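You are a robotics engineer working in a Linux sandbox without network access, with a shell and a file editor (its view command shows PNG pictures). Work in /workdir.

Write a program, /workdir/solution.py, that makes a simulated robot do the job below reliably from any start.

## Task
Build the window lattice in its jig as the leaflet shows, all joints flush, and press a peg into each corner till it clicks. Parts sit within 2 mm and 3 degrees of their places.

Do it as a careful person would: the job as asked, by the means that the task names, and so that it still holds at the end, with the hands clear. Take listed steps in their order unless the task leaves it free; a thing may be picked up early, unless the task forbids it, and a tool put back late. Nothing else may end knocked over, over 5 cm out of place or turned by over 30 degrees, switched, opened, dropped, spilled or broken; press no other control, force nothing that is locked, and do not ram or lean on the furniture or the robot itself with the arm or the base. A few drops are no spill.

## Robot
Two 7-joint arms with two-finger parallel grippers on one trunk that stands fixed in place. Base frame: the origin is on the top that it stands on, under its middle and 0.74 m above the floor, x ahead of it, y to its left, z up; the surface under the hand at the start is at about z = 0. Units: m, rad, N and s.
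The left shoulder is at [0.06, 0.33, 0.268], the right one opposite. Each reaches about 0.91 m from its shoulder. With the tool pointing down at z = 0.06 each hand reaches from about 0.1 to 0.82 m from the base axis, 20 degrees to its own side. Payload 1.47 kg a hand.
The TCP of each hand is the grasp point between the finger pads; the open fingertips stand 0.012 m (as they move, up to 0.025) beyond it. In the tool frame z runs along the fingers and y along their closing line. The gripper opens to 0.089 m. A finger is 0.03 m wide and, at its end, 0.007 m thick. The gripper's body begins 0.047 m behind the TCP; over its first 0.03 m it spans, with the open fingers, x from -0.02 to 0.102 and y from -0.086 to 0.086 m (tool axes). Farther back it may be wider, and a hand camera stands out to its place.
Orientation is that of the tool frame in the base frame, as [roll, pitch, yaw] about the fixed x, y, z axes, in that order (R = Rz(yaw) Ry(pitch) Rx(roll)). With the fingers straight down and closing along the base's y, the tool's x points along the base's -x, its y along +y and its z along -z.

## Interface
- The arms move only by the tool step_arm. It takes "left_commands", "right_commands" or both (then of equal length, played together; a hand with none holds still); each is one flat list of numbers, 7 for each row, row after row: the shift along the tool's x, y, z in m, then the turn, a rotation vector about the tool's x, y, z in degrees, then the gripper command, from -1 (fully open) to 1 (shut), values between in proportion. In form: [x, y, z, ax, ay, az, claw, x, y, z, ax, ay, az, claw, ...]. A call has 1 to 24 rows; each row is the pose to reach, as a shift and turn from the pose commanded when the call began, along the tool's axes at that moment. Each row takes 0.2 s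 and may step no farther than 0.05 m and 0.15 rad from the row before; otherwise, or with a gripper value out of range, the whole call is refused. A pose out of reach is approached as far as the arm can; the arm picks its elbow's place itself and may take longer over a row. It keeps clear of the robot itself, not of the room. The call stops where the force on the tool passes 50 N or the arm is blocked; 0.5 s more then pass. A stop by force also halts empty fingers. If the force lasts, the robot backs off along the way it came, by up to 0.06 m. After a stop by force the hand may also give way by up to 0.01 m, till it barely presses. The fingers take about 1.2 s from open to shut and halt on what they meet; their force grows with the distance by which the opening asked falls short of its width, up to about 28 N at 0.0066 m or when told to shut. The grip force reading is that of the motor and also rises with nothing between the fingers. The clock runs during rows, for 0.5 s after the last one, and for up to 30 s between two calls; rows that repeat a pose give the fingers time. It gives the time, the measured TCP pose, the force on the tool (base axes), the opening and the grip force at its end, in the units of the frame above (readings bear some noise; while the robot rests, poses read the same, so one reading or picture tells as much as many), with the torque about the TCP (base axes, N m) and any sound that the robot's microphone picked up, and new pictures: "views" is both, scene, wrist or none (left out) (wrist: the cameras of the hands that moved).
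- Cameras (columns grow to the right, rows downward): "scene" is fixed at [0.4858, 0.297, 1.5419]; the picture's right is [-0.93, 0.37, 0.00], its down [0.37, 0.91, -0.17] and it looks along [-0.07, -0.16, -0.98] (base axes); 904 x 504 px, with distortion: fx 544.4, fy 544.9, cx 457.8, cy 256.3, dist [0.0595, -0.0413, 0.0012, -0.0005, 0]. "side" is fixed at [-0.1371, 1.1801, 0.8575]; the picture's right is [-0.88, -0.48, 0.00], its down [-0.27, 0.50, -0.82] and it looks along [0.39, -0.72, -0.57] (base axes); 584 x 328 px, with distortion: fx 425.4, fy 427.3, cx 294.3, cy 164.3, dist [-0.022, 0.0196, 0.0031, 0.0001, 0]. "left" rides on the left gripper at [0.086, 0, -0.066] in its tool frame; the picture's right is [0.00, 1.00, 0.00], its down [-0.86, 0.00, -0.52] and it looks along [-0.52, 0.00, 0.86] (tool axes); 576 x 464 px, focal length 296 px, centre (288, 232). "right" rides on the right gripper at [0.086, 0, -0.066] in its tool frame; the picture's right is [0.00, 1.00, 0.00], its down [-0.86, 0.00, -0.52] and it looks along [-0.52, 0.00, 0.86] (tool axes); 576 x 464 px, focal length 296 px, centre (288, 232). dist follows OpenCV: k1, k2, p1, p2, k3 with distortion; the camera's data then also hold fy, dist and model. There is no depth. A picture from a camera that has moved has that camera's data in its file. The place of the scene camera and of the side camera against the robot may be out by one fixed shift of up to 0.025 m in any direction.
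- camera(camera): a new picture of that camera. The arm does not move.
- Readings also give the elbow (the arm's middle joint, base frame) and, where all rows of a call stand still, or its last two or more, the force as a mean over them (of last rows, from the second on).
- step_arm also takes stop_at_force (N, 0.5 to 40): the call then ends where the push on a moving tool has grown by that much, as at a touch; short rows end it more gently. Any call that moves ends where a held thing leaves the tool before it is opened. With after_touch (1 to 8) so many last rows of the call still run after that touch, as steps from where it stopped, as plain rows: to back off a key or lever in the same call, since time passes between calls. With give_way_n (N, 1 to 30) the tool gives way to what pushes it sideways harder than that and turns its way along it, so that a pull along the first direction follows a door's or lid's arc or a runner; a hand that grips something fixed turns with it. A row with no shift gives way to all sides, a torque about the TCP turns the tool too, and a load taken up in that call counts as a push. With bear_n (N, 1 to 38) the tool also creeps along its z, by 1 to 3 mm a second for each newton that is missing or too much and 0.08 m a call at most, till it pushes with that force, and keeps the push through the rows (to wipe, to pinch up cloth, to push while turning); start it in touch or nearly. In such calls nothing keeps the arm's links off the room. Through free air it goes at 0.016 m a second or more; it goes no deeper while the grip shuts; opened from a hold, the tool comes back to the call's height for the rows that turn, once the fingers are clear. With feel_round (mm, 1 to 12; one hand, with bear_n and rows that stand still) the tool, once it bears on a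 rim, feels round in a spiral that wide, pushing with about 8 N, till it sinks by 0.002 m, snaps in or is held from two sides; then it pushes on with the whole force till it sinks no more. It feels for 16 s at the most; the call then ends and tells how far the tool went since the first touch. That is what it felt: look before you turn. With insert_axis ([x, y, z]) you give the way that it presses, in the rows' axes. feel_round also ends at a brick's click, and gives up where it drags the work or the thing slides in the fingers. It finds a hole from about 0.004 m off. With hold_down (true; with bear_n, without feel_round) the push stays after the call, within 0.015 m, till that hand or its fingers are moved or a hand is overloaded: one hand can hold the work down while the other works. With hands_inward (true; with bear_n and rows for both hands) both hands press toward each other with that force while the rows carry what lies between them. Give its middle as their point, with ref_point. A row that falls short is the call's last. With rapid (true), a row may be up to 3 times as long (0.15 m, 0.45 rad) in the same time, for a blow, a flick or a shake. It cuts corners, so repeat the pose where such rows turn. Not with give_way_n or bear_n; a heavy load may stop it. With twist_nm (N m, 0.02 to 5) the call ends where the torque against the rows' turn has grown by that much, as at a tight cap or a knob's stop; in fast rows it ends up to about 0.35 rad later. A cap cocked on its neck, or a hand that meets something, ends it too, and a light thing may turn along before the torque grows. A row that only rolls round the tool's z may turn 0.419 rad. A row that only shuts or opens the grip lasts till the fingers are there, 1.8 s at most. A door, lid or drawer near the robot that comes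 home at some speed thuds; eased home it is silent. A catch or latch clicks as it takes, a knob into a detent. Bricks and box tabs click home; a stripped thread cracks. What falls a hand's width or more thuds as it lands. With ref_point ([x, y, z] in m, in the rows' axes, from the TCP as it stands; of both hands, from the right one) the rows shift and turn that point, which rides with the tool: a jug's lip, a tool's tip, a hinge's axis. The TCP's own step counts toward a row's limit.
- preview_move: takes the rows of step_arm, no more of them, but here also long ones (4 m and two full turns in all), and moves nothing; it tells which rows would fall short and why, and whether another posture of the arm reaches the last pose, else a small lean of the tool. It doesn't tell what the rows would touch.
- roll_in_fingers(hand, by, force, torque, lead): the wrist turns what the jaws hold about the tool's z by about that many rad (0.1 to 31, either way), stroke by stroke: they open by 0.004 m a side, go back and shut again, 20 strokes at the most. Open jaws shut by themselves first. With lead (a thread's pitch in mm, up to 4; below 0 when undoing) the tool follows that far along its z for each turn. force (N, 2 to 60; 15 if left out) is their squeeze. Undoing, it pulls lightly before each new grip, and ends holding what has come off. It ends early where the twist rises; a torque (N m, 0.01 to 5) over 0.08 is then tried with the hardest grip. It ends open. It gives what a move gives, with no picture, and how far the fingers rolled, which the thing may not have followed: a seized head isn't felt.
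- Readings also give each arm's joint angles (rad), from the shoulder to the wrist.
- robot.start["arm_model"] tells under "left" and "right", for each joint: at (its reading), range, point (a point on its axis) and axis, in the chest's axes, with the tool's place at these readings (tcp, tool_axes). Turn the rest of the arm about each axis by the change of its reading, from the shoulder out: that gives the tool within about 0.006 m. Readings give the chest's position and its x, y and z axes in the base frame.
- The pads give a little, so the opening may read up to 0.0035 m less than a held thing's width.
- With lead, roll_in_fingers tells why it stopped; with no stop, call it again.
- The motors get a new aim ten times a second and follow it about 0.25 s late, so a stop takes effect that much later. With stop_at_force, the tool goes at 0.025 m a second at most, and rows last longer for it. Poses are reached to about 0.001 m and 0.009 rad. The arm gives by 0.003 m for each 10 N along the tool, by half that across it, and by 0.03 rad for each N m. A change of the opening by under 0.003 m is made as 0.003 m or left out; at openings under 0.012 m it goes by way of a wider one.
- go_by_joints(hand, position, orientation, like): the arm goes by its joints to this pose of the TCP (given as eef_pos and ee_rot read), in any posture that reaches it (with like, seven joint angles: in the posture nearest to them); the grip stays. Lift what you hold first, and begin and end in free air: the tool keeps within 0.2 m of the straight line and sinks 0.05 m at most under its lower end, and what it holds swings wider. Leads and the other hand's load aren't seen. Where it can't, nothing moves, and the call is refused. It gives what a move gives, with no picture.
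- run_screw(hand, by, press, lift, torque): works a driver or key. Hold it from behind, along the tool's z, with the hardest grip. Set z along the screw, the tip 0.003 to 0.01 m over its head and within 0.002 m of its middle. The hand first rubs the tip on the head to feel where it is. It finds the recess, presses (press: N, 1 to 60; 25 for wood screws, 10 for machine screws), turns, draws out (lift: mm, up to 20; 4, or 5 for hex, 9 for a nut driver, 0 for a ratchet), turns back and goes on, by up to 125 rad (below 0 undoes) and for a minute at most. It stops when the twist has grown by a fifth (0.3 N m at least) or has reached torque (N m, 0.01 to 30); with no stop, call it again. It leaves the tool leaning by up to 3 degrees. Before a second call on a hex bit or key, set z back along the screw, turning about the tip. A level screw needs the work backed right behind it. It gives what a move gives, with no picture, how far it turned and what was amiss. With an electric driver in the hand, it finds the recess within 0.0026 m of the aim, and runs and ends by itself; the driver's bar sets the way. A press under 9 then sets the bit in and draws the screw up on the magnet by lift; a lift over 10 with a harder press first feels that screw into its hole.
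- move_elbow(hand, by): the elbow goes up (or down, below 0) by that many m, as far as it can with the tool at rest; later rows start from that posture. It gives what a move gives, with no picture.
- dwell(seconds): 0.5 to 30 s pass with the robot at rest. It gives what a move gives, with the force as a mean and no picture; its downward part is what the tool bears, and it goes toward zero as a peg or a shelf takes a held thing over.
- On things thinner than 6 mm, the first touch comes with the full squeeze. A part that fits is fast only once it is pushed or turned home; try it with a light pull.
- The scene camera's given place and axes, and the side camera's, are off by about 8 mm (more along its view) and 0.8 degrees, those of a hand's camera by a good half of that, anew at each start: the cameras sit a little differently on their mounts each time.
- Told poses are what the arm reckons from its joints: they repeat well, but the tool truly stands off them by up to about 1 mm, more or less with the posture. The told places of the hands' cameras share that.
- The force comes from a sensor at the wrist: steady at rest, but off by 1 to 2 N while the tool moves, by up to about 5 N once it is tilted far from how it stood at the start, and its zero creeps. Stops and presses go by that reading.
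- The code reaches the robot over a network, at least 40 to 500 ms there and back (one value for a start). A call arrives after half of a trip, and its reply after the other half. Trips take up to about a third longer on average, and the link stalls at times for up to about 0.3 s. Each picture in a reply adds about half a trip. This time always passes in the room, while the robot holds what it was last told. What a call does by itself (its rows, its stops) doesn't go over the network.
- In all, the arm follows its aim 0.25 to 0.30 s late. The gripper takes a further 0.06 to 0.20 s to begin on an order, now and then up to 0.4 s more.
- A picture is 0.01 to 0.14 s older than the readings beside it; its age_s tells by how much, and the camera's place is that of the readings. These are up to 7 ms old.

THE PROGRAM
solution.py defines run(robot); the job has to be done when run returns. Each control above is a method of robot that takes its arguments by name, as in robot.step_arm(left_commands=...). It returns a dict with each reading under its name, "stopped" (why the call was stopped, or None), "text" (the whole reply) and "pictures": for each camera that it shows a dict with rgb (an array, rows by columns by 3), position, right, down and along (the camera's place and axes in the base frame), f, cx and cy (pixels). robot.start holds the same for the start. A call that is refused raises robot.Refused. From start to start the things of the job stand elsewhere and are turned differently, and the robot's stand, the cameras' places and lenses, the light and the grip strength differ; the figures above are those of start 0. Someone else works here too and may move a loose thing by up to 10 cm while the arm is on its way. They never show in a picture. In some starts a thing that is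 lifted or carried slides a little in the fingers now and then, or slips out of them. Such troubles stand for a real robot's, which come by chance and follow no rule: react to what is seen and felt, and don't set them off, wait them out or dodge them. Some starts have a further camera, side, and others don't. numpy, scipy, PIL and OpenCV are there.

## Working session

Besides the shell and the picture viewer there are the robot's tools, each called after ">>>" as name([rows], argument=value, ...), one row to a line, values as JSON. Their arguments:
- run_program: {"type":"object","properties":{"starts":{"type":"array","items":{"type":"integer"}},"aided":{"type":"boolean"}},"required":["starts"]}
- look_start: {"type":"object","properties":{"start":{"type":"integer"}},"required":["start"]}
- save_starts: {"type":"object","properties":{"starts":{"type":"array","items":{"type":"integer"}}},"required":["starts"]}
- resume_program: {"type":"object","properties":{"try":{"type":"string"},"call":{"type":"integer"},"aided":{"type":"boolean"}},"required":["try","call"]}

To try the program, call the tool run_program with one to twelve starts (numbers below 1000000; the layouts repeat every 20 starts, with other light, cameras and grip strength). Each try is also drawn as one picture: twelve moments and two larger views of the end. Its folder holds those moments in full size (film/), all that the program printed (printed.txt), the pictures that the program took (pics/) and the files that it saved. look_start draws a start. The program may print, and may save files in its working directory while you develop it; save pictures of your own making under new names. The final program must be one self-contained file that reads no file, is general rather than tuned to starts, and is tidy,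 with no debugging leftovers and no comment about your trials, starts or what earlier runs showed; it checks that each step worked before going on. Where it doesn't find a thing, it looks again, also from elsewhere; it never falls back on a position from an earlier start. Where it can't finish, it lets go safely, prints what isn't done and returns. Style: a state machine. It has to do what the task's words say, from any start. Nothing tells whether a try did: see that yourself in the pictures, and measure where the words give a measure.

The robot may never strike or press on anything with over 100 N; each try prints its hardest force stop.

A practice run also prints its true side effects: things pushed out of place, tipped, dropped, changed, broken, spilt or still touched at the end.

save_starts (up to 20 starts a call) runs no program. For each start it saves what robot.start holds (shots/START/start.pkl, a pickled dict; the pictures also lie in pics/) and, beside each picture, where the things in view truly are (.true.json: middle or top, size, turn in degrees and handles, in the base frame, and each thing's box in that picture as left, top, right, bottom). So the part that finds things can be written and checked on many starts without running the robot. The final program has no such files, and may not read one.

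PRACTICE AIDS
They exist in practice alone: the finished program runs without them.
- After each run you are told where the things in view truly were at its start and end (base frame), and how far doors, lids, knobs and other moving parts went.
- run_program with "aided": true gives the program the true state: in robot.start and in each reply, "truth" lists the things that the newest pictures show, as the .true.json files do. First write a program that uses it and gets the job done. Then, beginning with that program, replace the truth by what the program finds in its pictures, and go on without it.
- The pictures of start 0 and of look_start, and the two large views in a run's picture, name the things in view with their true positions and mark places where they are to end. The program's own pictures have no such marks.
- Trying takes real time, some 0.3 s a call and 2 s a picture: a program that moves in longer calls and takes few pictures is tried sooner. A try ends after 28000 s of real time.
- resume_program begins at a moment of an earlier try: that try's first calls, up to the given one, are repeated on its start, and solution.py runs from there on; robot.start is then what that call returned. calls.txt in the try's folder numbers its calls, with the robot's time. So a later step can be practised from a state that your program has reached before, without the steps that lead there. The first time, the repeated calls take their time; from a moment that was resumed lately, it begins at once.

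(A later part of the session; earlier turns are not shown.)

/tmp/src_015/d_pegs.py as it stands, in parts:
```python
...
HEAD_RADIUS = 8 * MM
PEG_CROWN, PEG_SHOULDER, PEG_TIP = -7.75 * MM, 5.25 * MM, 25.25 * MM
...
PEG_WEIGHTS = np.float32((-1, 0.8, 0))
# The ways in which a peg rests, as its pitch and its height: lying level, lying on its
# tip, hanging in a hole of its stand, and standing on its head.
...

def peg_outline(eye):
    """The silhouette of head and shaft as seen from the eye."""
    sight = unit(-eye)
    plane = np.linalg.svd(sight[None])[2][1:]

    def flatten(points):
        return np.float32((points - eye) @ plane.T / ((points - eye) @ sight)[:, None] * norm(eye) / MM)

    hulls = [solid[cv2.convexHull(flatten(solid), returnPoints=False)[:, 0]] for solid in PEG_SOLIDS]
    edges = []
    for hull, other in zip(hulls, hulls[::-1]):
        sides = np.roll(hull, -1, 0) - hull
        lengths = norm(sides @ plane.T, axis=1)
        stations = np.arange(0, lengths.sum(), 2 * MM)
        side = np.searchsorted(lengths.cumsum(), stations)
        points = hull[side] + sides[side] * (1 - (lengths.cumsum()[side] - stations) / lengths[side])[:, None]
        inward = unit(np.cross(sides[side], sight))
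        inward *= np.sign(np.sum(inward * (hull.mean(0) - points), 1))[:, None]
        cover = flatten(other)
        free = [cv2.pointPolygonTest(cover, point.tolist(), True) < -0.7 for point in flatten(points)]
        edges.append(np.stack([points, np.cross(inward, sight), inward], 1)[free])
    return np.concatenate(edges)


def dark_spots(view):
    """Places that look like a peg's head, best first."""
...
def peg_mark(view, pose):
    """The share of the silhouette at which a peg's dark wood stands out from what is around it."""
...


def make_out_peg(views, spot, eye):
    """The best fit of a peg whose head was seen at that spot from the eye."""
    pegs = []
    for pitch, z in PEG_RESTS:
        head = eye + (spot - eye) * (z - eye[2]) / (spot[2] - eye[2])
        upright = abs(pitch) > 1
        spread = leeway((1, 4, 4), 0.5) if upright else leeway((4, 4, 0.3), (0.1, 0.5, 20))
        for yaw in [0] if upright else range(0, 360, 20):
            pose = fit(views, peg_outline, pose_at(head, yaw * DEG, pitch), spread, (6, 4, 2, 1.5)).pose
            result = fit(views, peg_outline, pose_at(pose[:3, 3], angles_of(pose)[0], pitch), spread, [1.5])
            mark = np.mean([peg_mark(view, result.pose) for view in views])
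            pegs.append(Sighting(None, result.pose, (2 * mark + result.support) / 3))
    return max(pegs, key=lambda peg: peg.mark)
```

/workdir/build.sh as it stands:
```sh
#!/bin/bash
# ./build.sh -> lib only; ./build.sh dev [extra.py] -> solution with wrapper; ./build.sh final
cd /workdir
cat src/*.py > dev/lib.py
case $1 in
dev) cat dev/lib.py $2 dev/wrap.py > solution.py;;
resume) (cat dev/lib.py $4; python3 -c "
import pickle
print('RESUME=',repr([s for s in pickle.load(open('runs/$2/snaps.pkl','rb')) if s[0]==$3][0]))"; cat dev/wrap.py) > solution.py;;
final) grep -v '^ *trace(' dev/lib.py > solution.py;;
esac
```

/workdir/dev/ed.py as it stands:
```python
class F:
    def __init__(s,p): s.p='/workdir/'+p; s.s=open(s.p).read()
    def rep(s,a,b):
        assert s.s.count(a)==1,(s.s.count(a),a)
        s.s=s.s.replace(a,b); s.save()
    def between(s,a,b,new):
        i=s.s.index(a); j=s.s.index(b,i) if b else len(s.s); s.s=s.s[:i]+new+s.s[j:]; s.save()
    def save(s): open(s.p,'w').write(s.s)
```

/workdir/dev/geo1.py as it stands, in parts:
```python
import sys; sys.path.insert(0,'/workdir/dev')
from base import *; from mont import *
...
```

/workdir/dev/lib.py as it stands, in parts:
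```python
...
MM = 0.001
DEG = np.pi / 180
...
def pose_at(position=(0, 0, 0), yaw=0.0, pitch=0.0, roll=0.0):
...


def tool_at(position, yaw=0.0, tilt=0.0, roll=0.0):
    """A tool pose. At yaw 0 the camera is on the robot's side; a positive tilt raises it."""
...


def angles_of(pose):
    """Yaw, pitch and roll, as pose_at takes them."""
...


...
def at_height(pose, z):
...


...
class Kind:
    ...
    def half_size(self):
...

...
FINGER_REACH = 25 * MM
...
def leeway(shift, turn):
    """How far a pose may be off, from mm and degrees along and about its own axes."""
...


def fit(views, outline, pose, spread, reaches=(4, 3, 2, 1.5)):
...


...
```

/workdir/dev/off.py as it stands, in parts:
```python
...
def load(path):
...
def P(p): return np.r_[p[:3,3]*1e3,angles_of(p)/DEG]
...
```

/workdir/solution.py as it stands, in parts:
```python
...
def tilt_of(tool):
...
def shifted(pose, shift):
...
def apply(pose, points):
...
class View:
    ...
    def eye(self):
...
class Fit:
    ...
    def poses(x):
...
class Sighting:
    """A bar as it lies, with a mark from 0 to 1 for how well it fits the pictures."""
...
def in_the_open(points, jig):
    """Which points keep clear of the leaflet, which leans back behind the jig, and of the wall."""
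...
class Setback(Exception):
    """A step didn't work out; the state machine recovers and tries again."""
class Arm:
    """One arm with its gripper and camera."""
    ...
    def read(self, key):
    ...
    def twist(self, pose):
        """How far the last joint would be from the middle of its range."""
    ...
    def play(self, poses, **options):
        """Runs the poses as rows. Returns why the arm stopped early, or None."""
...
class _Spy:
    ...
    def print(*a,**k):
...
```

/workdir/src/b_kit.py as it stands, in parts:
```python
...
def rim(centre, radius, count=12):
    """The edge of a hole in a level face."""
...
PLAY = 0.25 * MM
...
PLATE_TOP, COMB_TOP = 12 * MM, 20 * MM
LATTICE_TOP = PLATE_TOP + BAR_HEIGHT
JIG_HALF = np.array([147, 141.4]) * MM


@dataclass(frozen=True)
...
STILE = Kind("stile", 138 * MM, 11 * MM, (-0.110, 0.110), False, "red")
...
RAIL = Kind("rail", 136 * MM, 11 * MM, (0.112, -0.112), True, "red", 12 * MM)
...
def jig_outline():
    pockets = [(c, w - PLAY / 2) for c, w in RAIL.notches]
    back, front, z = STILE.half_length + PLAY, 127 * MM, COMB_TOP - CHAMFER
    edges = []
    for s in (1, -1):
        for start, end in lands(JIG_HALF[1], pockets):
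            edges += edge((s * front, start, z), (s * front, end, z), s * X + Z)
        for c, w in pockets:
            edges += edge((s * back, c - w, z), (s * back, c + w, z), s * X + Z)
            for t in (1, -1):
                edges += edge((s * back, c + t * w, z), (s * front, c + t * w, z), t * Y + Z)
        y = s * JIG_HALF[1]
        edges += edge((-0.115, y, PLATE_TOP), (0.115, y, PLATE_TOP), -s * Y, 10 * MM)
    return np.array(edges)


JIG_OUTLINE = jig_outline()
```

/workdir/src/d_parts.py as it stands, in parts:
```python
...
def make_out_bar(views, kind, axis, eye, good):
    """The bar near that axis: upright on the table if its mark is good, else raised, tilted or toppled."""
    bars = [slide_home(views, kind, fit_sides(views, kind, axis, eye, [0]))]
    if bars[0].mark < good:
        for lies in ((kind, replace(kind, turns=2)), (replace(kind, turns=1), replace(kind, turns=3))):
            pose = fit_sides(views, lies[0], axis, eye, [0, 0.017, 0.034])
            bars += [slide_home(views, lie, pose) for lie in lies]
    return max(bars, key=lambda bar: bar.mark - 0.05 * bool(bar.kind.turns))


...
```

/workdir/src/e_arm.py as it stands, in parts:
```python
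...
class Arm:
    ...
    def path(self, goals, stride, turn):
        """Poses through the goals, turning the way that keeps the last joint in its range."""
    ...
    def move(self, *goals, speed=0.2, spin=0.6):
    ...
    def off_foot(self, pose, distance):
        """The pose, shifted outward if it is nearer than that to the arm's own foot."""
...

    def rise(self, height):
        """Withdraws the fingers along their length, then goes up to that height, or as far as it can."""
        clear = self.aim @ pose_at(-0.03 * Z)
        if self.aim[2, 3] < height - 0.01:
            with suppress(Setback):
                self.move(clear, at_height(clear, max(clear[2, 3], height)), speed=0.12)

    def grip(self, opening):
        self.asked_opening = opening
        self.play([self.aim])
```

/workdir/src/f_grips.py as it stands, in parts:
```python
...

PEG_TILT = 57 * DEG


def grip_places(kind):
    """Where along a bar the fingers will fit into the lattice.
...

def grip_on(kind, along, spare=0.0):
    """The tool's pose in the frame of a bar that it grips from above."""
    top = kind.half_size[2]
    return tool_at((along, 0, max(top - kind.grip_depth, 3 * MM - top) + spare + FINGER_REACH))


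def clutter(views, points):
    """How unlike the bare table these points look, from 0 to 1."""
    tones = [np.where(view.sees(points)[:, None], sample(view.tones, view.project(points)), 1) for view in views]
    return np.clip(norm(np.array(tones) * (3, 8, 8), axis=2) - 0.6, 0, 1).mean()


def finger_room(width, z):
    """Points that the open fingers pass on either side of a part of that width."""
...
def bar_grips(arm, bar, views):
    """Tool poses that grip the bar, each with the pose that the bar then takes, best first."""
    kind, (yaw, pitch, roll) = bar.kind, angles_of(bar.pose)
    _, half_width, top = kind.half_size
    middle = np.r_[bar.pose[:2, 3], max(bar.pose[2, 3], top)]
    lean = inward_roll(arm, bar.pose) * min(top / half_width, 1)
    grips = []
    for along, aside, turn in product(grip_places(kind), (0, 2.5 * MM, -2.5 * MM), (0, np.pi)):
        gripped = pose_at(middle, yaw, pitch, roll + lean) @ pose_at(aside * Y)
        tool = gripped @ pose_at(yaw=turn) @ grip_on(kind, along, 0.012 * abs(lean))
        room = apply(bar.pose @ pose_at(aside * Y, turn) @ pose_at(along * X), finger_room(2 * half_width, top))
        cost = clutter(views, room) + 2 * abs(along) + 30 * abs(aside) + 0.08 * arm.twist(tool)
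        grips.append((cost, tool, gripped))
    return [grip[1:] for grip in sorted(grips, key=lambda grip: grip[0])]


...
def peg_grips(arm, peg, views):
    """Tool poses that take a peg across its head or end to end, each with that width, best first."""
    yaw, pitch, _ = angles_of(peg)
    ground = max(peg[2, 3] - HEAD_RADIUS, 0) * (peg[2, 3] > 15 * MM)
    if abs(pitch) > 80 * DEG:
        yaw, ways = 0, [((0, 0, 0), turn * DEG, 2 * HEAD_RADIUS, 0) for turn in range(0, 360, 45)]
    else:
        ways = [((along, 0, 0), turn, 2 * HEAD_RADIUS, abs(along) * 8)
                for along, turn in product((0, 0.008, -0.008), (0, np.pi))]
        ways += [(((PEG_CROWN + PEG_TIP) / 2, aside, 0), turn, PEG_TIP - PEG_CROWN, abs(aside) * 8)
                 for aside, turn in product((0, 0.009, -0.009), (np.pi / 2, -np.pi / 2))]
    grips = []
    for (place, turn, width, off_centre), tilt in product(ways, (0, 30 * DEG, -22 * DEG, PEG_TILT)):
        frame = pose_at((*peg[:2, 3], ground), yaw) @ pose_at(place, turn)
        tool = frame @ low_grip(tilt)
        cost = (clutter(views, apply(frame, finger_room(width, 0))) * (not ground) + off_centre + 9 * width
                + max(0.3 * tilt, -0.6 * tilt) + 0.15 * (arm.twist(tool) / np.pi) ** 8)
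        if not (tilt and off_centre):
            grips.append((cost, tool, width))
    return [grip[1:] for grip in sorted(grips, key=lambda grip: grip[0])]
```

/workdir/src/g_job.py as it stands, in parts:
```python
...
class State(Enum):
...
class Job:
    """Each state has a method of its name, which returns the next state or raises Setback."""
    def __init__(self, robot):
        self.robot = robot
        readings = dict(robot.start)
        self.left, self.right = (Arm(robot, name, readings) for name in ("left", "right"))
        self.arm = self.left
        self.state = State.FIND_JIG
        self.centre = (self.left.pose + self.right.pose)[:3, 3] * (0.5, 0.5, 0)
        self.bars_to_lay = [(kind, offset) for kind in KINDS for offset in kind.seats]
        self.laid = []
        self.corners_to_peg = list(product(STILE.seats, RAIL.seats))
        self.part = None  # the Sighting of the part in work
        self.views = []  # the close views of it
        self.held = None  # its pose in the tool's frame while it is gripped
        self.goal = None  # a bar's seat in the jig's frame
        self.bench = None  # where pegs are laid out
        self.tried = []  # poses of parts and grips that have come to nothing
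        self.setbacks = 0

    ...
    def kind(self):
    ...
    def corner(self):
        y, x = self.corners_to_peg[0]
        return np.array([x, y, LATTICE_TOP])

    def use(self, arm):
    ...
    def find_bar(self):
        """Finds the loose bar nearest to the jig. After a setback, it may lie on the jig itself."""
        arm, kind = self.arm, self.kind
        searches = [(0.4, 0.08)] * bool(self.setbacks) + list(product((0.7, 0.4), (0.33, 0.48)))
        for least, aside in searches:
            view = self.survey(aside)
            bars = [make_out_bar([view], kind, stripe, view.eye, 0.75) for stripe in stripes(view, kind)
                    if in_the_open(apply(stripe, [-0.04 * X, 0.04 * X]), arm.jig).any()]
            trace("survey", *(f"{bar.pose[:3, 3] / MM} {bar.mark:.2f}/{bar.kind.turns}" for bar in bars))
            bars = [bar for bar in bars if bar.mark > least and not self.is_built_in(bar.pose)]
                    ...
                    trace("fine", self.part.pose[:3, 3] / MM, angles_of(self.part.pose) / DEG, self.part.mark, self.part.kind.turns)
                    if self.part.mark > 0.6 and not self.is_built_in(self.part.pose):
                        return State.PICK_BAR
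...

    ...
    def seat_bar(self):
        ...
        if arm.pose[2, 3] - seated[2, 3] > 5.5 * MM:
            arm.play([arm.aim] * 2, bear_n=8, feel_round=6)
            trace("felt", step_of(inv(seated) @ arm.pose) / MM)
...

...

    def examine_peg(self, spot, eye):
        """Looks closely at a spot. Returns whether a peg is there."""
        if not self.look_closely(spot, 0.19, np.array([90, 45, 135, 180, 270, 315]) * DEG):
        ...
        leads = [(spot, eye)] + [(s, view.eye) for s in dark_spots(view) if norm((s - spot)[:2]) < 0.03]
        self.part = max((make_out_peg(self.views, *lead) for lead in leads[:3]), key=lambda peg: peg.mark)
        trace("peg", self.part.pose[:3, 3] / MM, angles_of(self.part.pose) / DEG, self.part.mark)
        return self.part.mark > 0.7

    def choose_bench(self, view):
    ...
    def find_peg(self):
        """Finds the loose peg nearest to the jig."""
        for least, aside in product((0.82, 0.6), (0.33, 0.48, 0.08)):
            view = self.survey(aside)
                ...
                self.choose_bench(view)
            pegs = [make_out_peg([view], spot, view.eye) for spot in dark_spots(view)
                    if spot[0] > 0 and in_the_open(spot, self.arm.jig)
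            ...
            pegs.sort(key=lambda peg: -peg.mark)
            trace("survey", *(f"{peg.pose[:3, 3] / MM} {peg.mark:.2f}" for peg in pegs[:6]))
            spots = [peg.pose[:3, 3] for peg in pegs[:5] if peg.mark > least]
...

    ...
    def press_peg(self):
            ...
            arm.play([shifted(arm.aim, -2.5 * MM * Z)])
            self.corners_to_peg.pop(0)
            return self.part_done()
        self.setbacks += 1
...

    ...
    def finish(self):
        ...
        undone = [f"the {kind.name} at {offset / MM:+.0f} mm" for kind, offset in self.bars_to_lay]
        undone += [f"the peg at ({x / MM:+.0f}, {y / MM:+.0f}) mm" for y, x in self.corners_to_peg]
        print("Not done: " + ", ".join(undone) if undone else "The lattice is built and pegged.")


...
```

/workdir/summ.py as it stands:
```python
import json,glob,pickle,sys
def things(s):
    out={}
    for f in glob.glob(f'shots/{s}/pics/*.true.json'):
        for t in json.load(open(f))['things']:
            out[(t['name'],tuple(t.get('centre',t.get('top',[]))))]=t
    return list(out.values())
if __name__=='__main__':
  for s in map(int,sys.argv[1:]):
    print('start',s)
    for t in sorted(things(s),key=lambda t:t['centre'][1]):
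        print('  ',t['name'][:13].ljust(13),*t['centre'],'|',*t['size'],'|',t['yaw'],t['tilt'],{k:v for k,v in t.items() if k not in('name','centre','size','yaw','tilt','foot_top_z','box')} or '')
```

```bash
cd /workdir && for d in runs/01[4-8]_*; do if grep -q "peg.*left the tool" $d/trace.txt; then echo "== $d $(grep -m1 '\.\. jig' $d/trace.txt | cut -c1-40)"; grep -B4 "peg.*left the tool" $d/trace.txt | sed 's/ F \[.*q \[[^]]*\]//' | cut -c1-170; fi; done; python3 summ.py 4 | grep -i "peg\|stand"
```

```text
== runs/014_start4   .. jig [322.82 -80.39   0.03] [ 0.08  
580 feel<take_peg<<genexpr><pick_peg l 876.5 [411.9, 192.9, 27.6] [89.6, 57.0, 0.1] {'stop_at_force': 4} 
581 grip<take_peg<<genexpr><pick_peg l 878.0 [411.9, 192.9, 27.4] [89.6, 56.9, 0.1]  
  .. STATE CARRY_PEG @581
582 can_reach<carry_peg preview_move  every row is in reach
583 move<carry_peg l 882.8 [402.5, 123.3, 94.4] [135.0, -33.1, -0.3]  stopped in row 20 (left hand): the held thing left the tool
== runs/015_start15   .. jig [ 372.96 -130.19    0.02] [ 0.0
449 grip<take_peg<pick_peg l 702.0 [465.0, 144.8, 27.5] [89.8, 57.0, -0.0]  
  .. STATE CARRY_PEG @449
450 move<carry_peg l 703.1 [464.2, 144.3, 88.3] [89.8, 57.0, -0.0]  
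451 can_reach<carry_peg preview_move  every row is in reach
452 move<carry_peg l 705.8 [454.2, 132.1, 91.5] [50.6, 6.6, -0.2]  stopped in row 10 (left hand): the held thing left the tool
== runs/015_start3   .. jig [373.2  -29.25   0.01] [ 0.17 -
584 settle<take_peg<lay_out_peg l 937.9 [106.2, 183.7, 74.7] [-156.2, 30.0, -0.2]  
585 feel<take_peg<lay_out_peg l 941.0 [106.5, 183.1, 29.8] [-156.2, 30.1, -0.2] {'stop_at_force': 4} 
586 grip<take_peg<lay_out_peg l 942.5 [106.4, 183.3, 29.8] [-156.2, 30.1, -0.2]  
587 move<lay_out_peg l 946.1 [210.5, 80.3, 79.3] [-156.1, -0.0, 0.2]  
588 move<lay_out_peg l 948.9 [342.4, 157.3, 79.9] [133.6, -0.2, 0.3]  stopped in row 11 (left hand): the held thing left the tool
== runs/018_start71   .. jig [323.26 -80.48   0.04] [-0.   -
482 grip<take_peg<pick_peg l 878.5 [383.0, 164.4, 27.4] [90.1, 57.0, 0.0]  
  .. STATE CARRY_PEG @482
483 move<carry_peg l 880.1 [382.7, 164.8, 86.8] [90.1, 57.0, 0.1]  
484 can_reach<carry_peg preview_move  every row is in reach
485 move<carry_peg l 885.0 [408.3, 46.1, 93.1] [44.7, -33.0, 0.5]  stopped in row 19 (left hand): the held thing left the tool
== runs/018_start76   .. jig [323.75 -80.33   0.02] [-0.03 -
507 settle<take_peg<pick_peg l 836.2 [384.4, 192.3, 72.1] [90.4, 56.9, 0.2]  
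508 feel<take_peg<pick_peg l 839.3 [384.7, 192.2, 26.9] [90.4, 56.9, 0.2] {'stop_at_force': 4} 
509 grip<take_peg<pick_peg l 840.8 [384.7, 192.4, 28.1] [90.4, 56.9, 0.2]  
  .. STATE CARRY_PEG @509
510 move<carry_peg l 842.0 [384.1, 192.5, 87.6] [90.5, 56.8, 0.2]  stopped in row 3 (left hand): the held thing left the tool
   corner peg    0.229 0.337 0.023 | 0.016 0.016 0.033 | 36.0 0 
   corner peg    0.435 0.356 0.008 | 0.016 0.016 0.033 | -137.0 90 
   corner peg    0.508 0.377 0.008 | 0.016 0.016 0.033 | 4.0 90 
   corner peg    0.209 0.412 0.008 | 0.016 0.016 0.033 | -67.0 90 
```

```bash
cd /workdir && cat > /tmp/e1.py <<'EOF'
import sys; sys.path.insert(0,'/workdir/dev')
from ed import F
f=F('src/f_grips.py')
f.between('def grip_on(','def clutter','''def grip_on(kind, along, tilt=0.0, lean=0.0):
    """The tool's pose in the frame of a bar that it grips from above. Slanted fingers go less deep."""
    top = kind.half_size[2]
    depth = min(kind.grip_depth, 2 * top - 3 * MM) - 0.012 * (abs(tilt) + abs(lean))
    return tool_at((along, 0, top), tilt=tilt) @ pose_at((depth - FINGER_REACH) * Z)


''')
f.rep('PEG_TILT = 57 * DEG\n','''# Near its own foot the arm only reaches down with the hand tilted.
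TILTS = (0, 30 * DEG, -22 * DEG)
PEG_TILT = 57 * DEG
''')
f.rep("for along, aside, turn in product(grip_places(kind), (0, 2.5 * MM, -2.5 * MM), (0, np.pi)):",
      "tilts = [0] if kind.turns else TILTS\n    for along, aside, turn, tilt in product(grip_places(kind), (0, 2.5 * MM, -2.5 * MM), (0, np.pi), tilts):")
f.rep("grip_on(kind, along, 0.012 * abs(lean))","grip_on(kind, along, tilt, lean)")
f.rep("+ 30 * abs(aside) + 0.08","+ 30 * abs(aside) + 0.5 * bool(tilt) + 0.08")
f.rep("product(ways, (0, 30 * DEG, -22 * DEG, PEG_TILT))","product(ways, (*TILTS, PEG_TILT))")
f=F('src/e_arm.py')
f.between('    def rise(','    def grip(','''    def rise(self, height):
        """Withdraws the fingers along their length and goes up to that height; failing that, up and outward."""
        clear = self.aim @ pose_at(-0.03 * Z)
        top = at_height(clear, max(clear[2, 3], height))
        for way in ([clear, top], [self.off_foot(top, 0.32)]):
            if self.aim[2, 3] < height - 0.01:
                with suppress(Setback):
                    self.move(*way, speed=0.12)

''')
f=F('src/d_parts.py')
f.rep("bar.mark - 0.05 * bool(bar.kind.turns))","bar.mark - (0, 0.05, 0.15, 0.05)[bar.kind.turns])")
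f=F('src/g_job.py')
f.rep("if self.part.mark > 0.6 and not","if self.part.mark > 0.55 and not")
f.rep("bear_n=8, feel_round=6)","bear_n=8, feel_round=6, insert_axis=(-arm.aim[2, :3]).tolist())")
EOF
python3 /tmp/e1.py && ./build.sh && cat dev/off.py && cat dev/t12.py | head -40; grep -h "rise.*out of reach" runs/01[58]*/trace.txt | sed 's/ F \[.*q \[[^]]*\]//' | cut -c1-200 | head
```

```text
import os,sys,glob,pickle,time
os.system('/workdir/build.sh')
import lib
from lib import *
from mont import mont,lab
lib.trace=lambda *a:None
np.set_printoptions(suppress=True,precision=2,linewidth=200)
def load(path):
    out=[]
    for l in pickle.load(open(path+'/log.pkl','rb')):
        t=l['told']
        v=View(dict(rgb=l['pic']['rgb'],f=l['focal'],cx=288,cy=232,right=t[:3,0],down=t[:3,1],along=t[:3,2],position=t[:3,3]),l['tool'],l['opening'],l['mount'],l.get('tone',0))
        v.log=l; out.append(v)
    return out
def P(p): return np.r_[p[:3,3]*1e3,angles_of(p)/DEG]
def draw(v,items,scale=1.5,crop=None,txt=None):
    im=cv2.resize(np.uint8(v.rgb),None,fx=scale,fy=scale,interpolation=cv2.INTER_CUBIC)
    for it in items:
        pts,ok=it if isinstance(it,tuple) else (it,np.ones(len(it)))
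        for u,o in zip(v.project(pts),ok):
            if abs(u).max()<2000: cv2.circle(im,tuple(np.int32(((u+.5)*scale-.5)*16)),18,(0,80,255) if o else (255,0,255),-1,cv2.LINE_AA,4)
    if crop is not None:
        c,r=crop; c=np.int32(v.project(np.array(c))*scale); im=np.pad(im,((r,r),(r,r),(0,0)))[max(c[1],0):max(c[1],0)+2*r,max(c[0],0):max(c[0],0)+2*r]
    return lab(im,v.log['tag'] if txt is None else txt)
KN={'lattice stile':STILE,'lower lattice bar':LOWER,'lattice rail':RAIL,'cross lattice bar':CROSS}
from t11 import *
from dataclasses import replace
for pat in sys.argv[1:]:
  for run,idx,views,k,fine,mark,turns,t in cases(pat):
    if mark>0.86 and t['tilt']==0 and t['centre'][2]<0.012: continue
    eye=views[1].eye; axis=shifted(fine,0.008*Z); t0=time.time()
    bars=[slide_home(views,k,fit_sides(views,k,axis,eye,[0]))]
    for lies in ((k, replace(k, turns=2)), (replace(k, turns=1), replace(k, turns=3))):
        pose = fit_sides(views, lies[0], axis, eye, [0, 0.017, 0.034])
        bars += [slide_home(views, lie, pose) for lie in lies]
    best=max(bars,key=lambda b:b.mark-0.05*bool(b.kind.turns))
    ok=(best.kind.turns%2==1)==(60<t['tilt']<120) and norm(best.pose[:3,3]-t['centre'])<0.004
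    print(run[-11:-8],run[-2:],idx[0],k.name[:5],t['tilt'],t['centre'][2],'|',*(f'{b.kind.turns}:{b.mark:.2f}({stray_notches(views,b.kind,b.pose):.1f})' for b in bars),'' if ok else 'BAD',flush=True)
639 move<rise<approach<take_peg l 983.3 [139.2, 217.2, 133.0] [-90.0, 15.0, 0.2]  left hand out of reach, approached as far as the arm can: row 3 (row 3: the arm would meet the robot's body; short by 
711 move<rise<approach<take_peg l 1121.8 [184.0, 317.1, 112.7] [45.1, 15.3, -0.1]  left hand out of reach, approached as far as the arm can: row 1 (row 1: the arm would meet the robot's body; short by
590 move<rise<approach<take_peg l 1235.2 [189.0, 306.3, 119.5] [45.0, 14.9, -0.1]  left hand out of reach, approached as far as the arm can: row 2 (row 2: the arm would meet the robot's body; short by
```

```bash
cd /workdir && cat > /tmp/e2.py <<'EOF'
import sys; sys.path.insert(0,'/workdir/dev')
from ed import F
f=F('src/b_kit.py')
f.rep("JIG_HALF = np.array([147, 141.4]) * MM\n","JIG_HALF = np.array([147, 141.4]) * MM\nCOMB_FRONT = 127 * MM\n")
f.rep("STILE.half_length + PLAY, 127 * MM,","STILE.half_length + PLAY, COMB_FRONT,")
f.rep("JIG_OUTLINE = jig_outline()\n",'''JIG_OUTLINE = jig_outline()


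def relief(jig, points):
    """How high the jig, with all bars laid, stands at these points."""
    x, y, _ = abs(apply(inv(jig), points)).T
    on_bar = [(along < kind.half_length) & (abs(across - seat) < kind.half_width)
              for kind in KINDS for along, across in [(y, x) if kind.upper else (x, y)] for seat in kind.seats]
    return np.select([np.any(on_bar, axis=0), (x > JIG_HALF[0]) | (y > JIG_HALF[1]), x > COMB_FRONT],
                     [LATTICE_TOP, 0, COMB_TOP], PLATE_TOP)
''')
f=F('src/d_pegs.py')
f.between("# The ways in which","\n\ndef peg_outline",'''# The ways in which a peg rests, as its pitch and its height: lying level, lying on its tip,
# hanging in a hole of its stand, stuck in the mouth of a hole, and standing on its head.
PEG_RESTS = ((0, HEAD_RADIUS), (13 * DEG, 9 * MM), (90 * DEG, 31 * MM), (90 * DEG, 18 * MM),
             (-90 * DEG, -PEG_CROWN))
''')
f.rep("def make_out_peg(views, spot, eye):","def make_out_peg(views, jig, spot, eye):")
f.rep('''    pegs = []
    for pitch, z in PEG_RESTS:
        head = eye + (spot - eye) * (z - eye[2]) / (spot[2] - eye[2])
''','''    pegs = [Sighting(None, pose_at(spot), 0)]
    for ground, (pitch, z) in product((0, PLATE_TOP, COMB_TOP, LATTICE_TOP), PEG_RESTS):
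        head = eye + (spot - eye) * (ground + z - eye[2]) / (spot[2] - eye[2])
        if ground not in relief(jig, np.array(rim(head, 5 * MM))[:, 0]):
            continue
''')
f=F('src/f_grips.py')
f.rep('''        cost = (clutter(views, apply(frame, finger_room(width, 0))) * (not ground) + off_centre + 9 * width
                + max(0.3 * tilt, -0.6 * tilt) + 0.15 * (arm.twist(tool) / np.pi) ** 8)
''','''        room = apply(frame, finger_room(width, 0))
        cost = 2 * np.mean(relief(arm.jig, room) > ground + 3 * MM) if ground else clutter(views, room)
        cost += off_centre + 9 * width + max(0.3 * tilt, -0.6 * tilt) + 0.15 * (arm.twist(tool) / np.pi) ** 8
''')
f=F('src/g_job.py')
f.rep("self.part = max((make_out_peg(self.views, *lead) for lead in leads[:3]), key=lambda peg: peg.mark)",
      "pegs = [make_out_peg(self.views, self.arm.jig, *lead) for lead in leads[:3]]\n        self.part = max(pegs, key=lambda peg: peg.mark)")
f.rep("return self.part.mark > 0.7\n","return self.part.mark > 0.7 and not self.is_pressed_in(self.part.pose)\n")
f.rep('''    def examine_peg(''','''    def is_pressed_in(self, peg):
        return any(norm((apply(self.arm.jig, corner) - peg[:3, 3])[:2]) < 0.012 for corner in self.pegged)

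    def examine_peg(''')
f.rep('''Returns whether a peg is there.''','''Returns whether a loose peg is there.''')
f.between('''            pegs = [make_out_peg([view], spot''','''            trace("survey", *(f"{peg''','''            pegs = [make_out_peg([view], jig, spot, view.eye) for spot in dark_spots(view)
                    if spot[0] > 0 and in_the_open(spot, jig) and (aside < 0.1 or not relief(jig, spot))]
            pegs = sorted((peg for peg in pegs if not self.is_pressed_in(peg.pose)), key=lambda peg: -peg.mark)
''')
f.rep('''        """Finds the loose peg nearest to the jig."""
''','''        """Finds the loose peg nearest to the bench. The last view also takes in the jig itself."""
        jig = self.arm.jig
''')
f.rep("self.corners_to_peg = list(product(STILE.seats, RAIL.seats))\n","self.corners_to_peg = [np.array([x, y, LATTICE_TOP]) for y, x in product(STILE.seats, RAIL.seats)]\n        self.pegged = []\n")
f.rep('''        y, x = self.corners_to_peg[0]
        return np.array([x, y, LATTICE_TOP])
''','''        return self.corners_to_peg[0]
''')
f.rep("            self.corners_to_peg.pop(0)\n","            self.pegged.append(self.corners_to_peg.pop(0))\n")
f.rep("for y, x in self.corners_to_peg]","for x, y, _ in self.corners_to_peg]")
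EOF
python3 /tmp/e2.py && cat > dev/x_pdrop.py <<'EOF'

# torture test: lets pegs fall near and on the jig on purpose; some bars are gripped tilted
def run(robot):
    rng=np.random.default_rng(int(robot.start['pictures']['left']['rgb'].sum())%100000)
    j=Job(robot); play=Arm.play; plan={'y':None,'part':None}
    def myplay(arm,poses,**o):
        part=len(j.corners_to_peg)
        if j.state is State.CARRY_PEG and plan['part']!=part:
            plan['part']=part; plan['y']=rng.uniform(0.112,0.16) if part!=3 else rng.uniform(-0.1,0.1)
        if j.state is State.CARRY_PEG and plan['y'] is not None:
            ys=[(inv(arm.jig)@p@j.held)[1,3] for p in poses]
            n=[k for k,y in enumerate(ys) if y<plan['y']]
            if n:
                n=n[0]; p=shifted(poses[n],(plan['y']-ys[n])*Y); plan['y']=None
                play(arm,poses[:n]+[p])
                arm.asked_opening=0.03; play(arm,[arm.aim]); arm.asked_opening=0; play(arm,[arm.aim])
                raise Setback(f'TEST DROP {(inv(arm.jig)@p@j.held)[:3,3]/MM}')
        return play(arm,poses,**o)
    Arm.play=myplay
    global bar_grips
    plain=bar_grips
    def bar_grips(arm,bar,views):
        g=plain(arm,bar,views)
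        if not j.setbacks and rng.random()<0.3:
            s=rng.choice([-1,1]); trace('TEST TILT',s)
            g=[o for o in g if s*tilt_of(o[0])>0.3] or g
        return g
    j.run()
EOF
./build.sh dev dev/x_pdrop.py && python3 -c "import ast;ast.parse(open('solution.py').read())" && cat > dev/t13.py <<'EOF'
from off import *
run=sys.argv[1]
vs=[v for v in load(run) if 'survey<find_peg' in v.log['tag']]
for v in vs[:1]+vs[-1:]:
    t=time.time(); jig=v.log['jig']
    spots=[s for s in dark_spots(v) if s[0]>0 and in_the_open(s,jig)]
    pegs=sorted([make_out_peg([v],jig,s,v.eye) for s in spots],key=lambda p:-p.mark)
    print(v.log['tag'],len(spots),sum(bool(relief(jig,s)) for s in spots),round(time.time()-t,1))
    for p in pegs[:8]: print('   ',P(inv(jig)@p.pose)[:5],round(p.mark,2))
EOF
cd dev && python3 t13.py ../runs/018_start71
```

```text
445 look<survey<find_peg 22 9 5.4
    [121.05 420.36   8.19  12.33   0.02] 0.96
    [ 89.57 542.26   8.28  22.64   0.01] 0.96
    [204.61 325.72   8.12  75.78  -0.03] 0.92
    [-99.1  531.82   8.32 -36.26   0.03] 0.88
    [ -37.8   122.29   20.04 -169.36    0.  ] 0.82
    [  54.13  122.07   20.02 -170.05   -0.01] 0.81
    [   8.03  122.19   20.03 -170.33   -0.01] 0.81
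    [ -8.1  123.48  21.22 -19.23  13.01] 0.79
695 look<survey<find_peg 23 10 5.6
    [-98.91 531.59   8.32 -36.46   0.03] 0.88
    [ 37.08 122.42  21.31 -17.86  13.03] 0.82
    [  52.67  122.97   20.82 -161.32   12.96] 0.82
    [   6.81  123.03   20.91 -160.38   12.99] 0.81
    [ 83.05 123.89  21.08 -19.97  13.04] 0.75
    [ -84.25  123.88   21.01 -157.08   13.02] 0.75
    [ -38.58  122.52   21.12 -162.62   13.  ] 0.74
    [-63.47 621.38   8.49 157.44  12.96] 0.72
```

```bash
cd /workdir && cat > /tmp/e3.py <<'EOF'
import sys; sys.path.insert(0,'/workdir/dev')
from ed import F
f=F('src/d_pegs.py')
f.between("def make_out_peg(",None,'''def make_out_peg(views, jig, spot, eye):
    """The best fit of a peg whose head was seen at that spot from the eye."""
    def levels_at(head):
        return relief(jig, np.array(rim(head, 6 * MM))[:, 0])

    pegs = [Sighting(None, pose_at(spot), 0)]
    for ground, (pitch, z) in product((0, PLATE_TOP, COMB_TOP, LATTICE_TOP), PEG_RESTS):
        head = eye + (spot - eye) * (ground + z - eye[2]) / (spot[2] - eye[2])
        upright = abs(pitch) > 1
        spread = leeway((1, 4, 4), 0.5) if upright else leeway((4, 4, 0.3), (0.1, 0.5, 20))
        for yaw in range(0, 360, 360 if upright else 20) if ground in levels_at(head) else ():
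            pose = fit(views, peg_outline, pose_at(head, yaw * DEG, pitch), spread, (6, 4, 2, 1.5)).pose
            result = fit(views, peg_outline, pose_at(pose[:3, 3], angles_of(pose)[0], pitch), spread, [1.5])
            mark = np.mean([peg_mark(view, result.pose) for view in views])
            if levels_at(result.pose[:3, 3]).max() == ground:
                pegs.append(Sighting(None, result.pose, (2 * mark + result.support) / 3))
    return max(pegs, key=lambda peg: peg.mark)

''')
EOF
python3 /tmp/e3.py && ./build.sh dev dev/x_pdrop.py && cd dev && python3 t13.py ../runs/018_start71; python3 t13.py ../runs/018_start78
```

```text
445 look<survey<find_peg 22 9 5.9
    [121.05 420.36   8.19  12.33   0.02] 0.96
    [ 89.57 542.26   8.28  22.64   0.01] 0.96
    [204.61 325.72   8.12  75.78  -0.03] 0.92
    [-99.1  531.82   8.32 -36.26   0.03] 0.88
    [-63.18 621.68   9.36 159.29  12.95] 0.74
    [120.05 142.04  20.52   4.64  12.99] 0.69
    [-93.5  621.87   8.37  -1.71   0.01] 0.68
    [-104.91  718.49    8.44  118.7    12.97] 0.58
695 look<survey<find_peg 23 10 6.1
    [-98.91 531.59   8.32 -36.46   0.03] 0.88
    [-63.47 621.38   8.49 157.44  12.96] 0.72
    [-92.9  621.46   8.37  13.85   0.  ] 0.68
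    [111.61 110.85  41.94 -72.05 -89.96] 0.66
    [ 36.42 128.45  29.85 159.06  89.98] 0.62
    [116.46 143.38  30.    98.65  89.98] 0.59
    [  81.21  127.56   29.89 -175.74   89.99] 0.57
    [-104.15  719.15    8.4    94.36   12.95] 0.56
437 look<survey<find_peg 20 10 5.6
    [-132.46  438.36    8.07  -45.03   -0.  ] 0.9
    [  -0.01  496.36    8.13 -123.83    0.02] 0.9
    [  91.24  504.29    8.16 -102.27    0.03] 0.89
    [-94.59 165.99   8.43 -19.16  12.92] 0.88
    [-195.22  755.62    8.87   20.13   12.97] 0.57
    [ 11.12 411.    10.23 163.07  13.01] 0.56
    [ -52.72  127.95   29.9  -126.41   89.99] 0.55
    [ 50.13 411.58   9.67  14.62  12.97] 0.53
731 look<survey<find_peg 22 12 6.8
    [-94.8  165.54   8.03 -13.05  -0.02] 0.88
    [ -62.57  622.28    8.15 -177.18    0.02] 0.8
    [-63.29 681.41   8.6  -70.87  13.01] 0.66
    [ 51.03 134.25  42.97  16.49  89.98] 0.59
    [ 50.4  412.56   7.97  15.04  12.93] 0.56
    [ 127.48  122.72   42.08 -175.8     0.03] 0.56
    [-103.94  716.91    8.44  143.4    12.97] 0.55
    [ -8.64 127.87  29.86  33.24  89.99] 0.51
```

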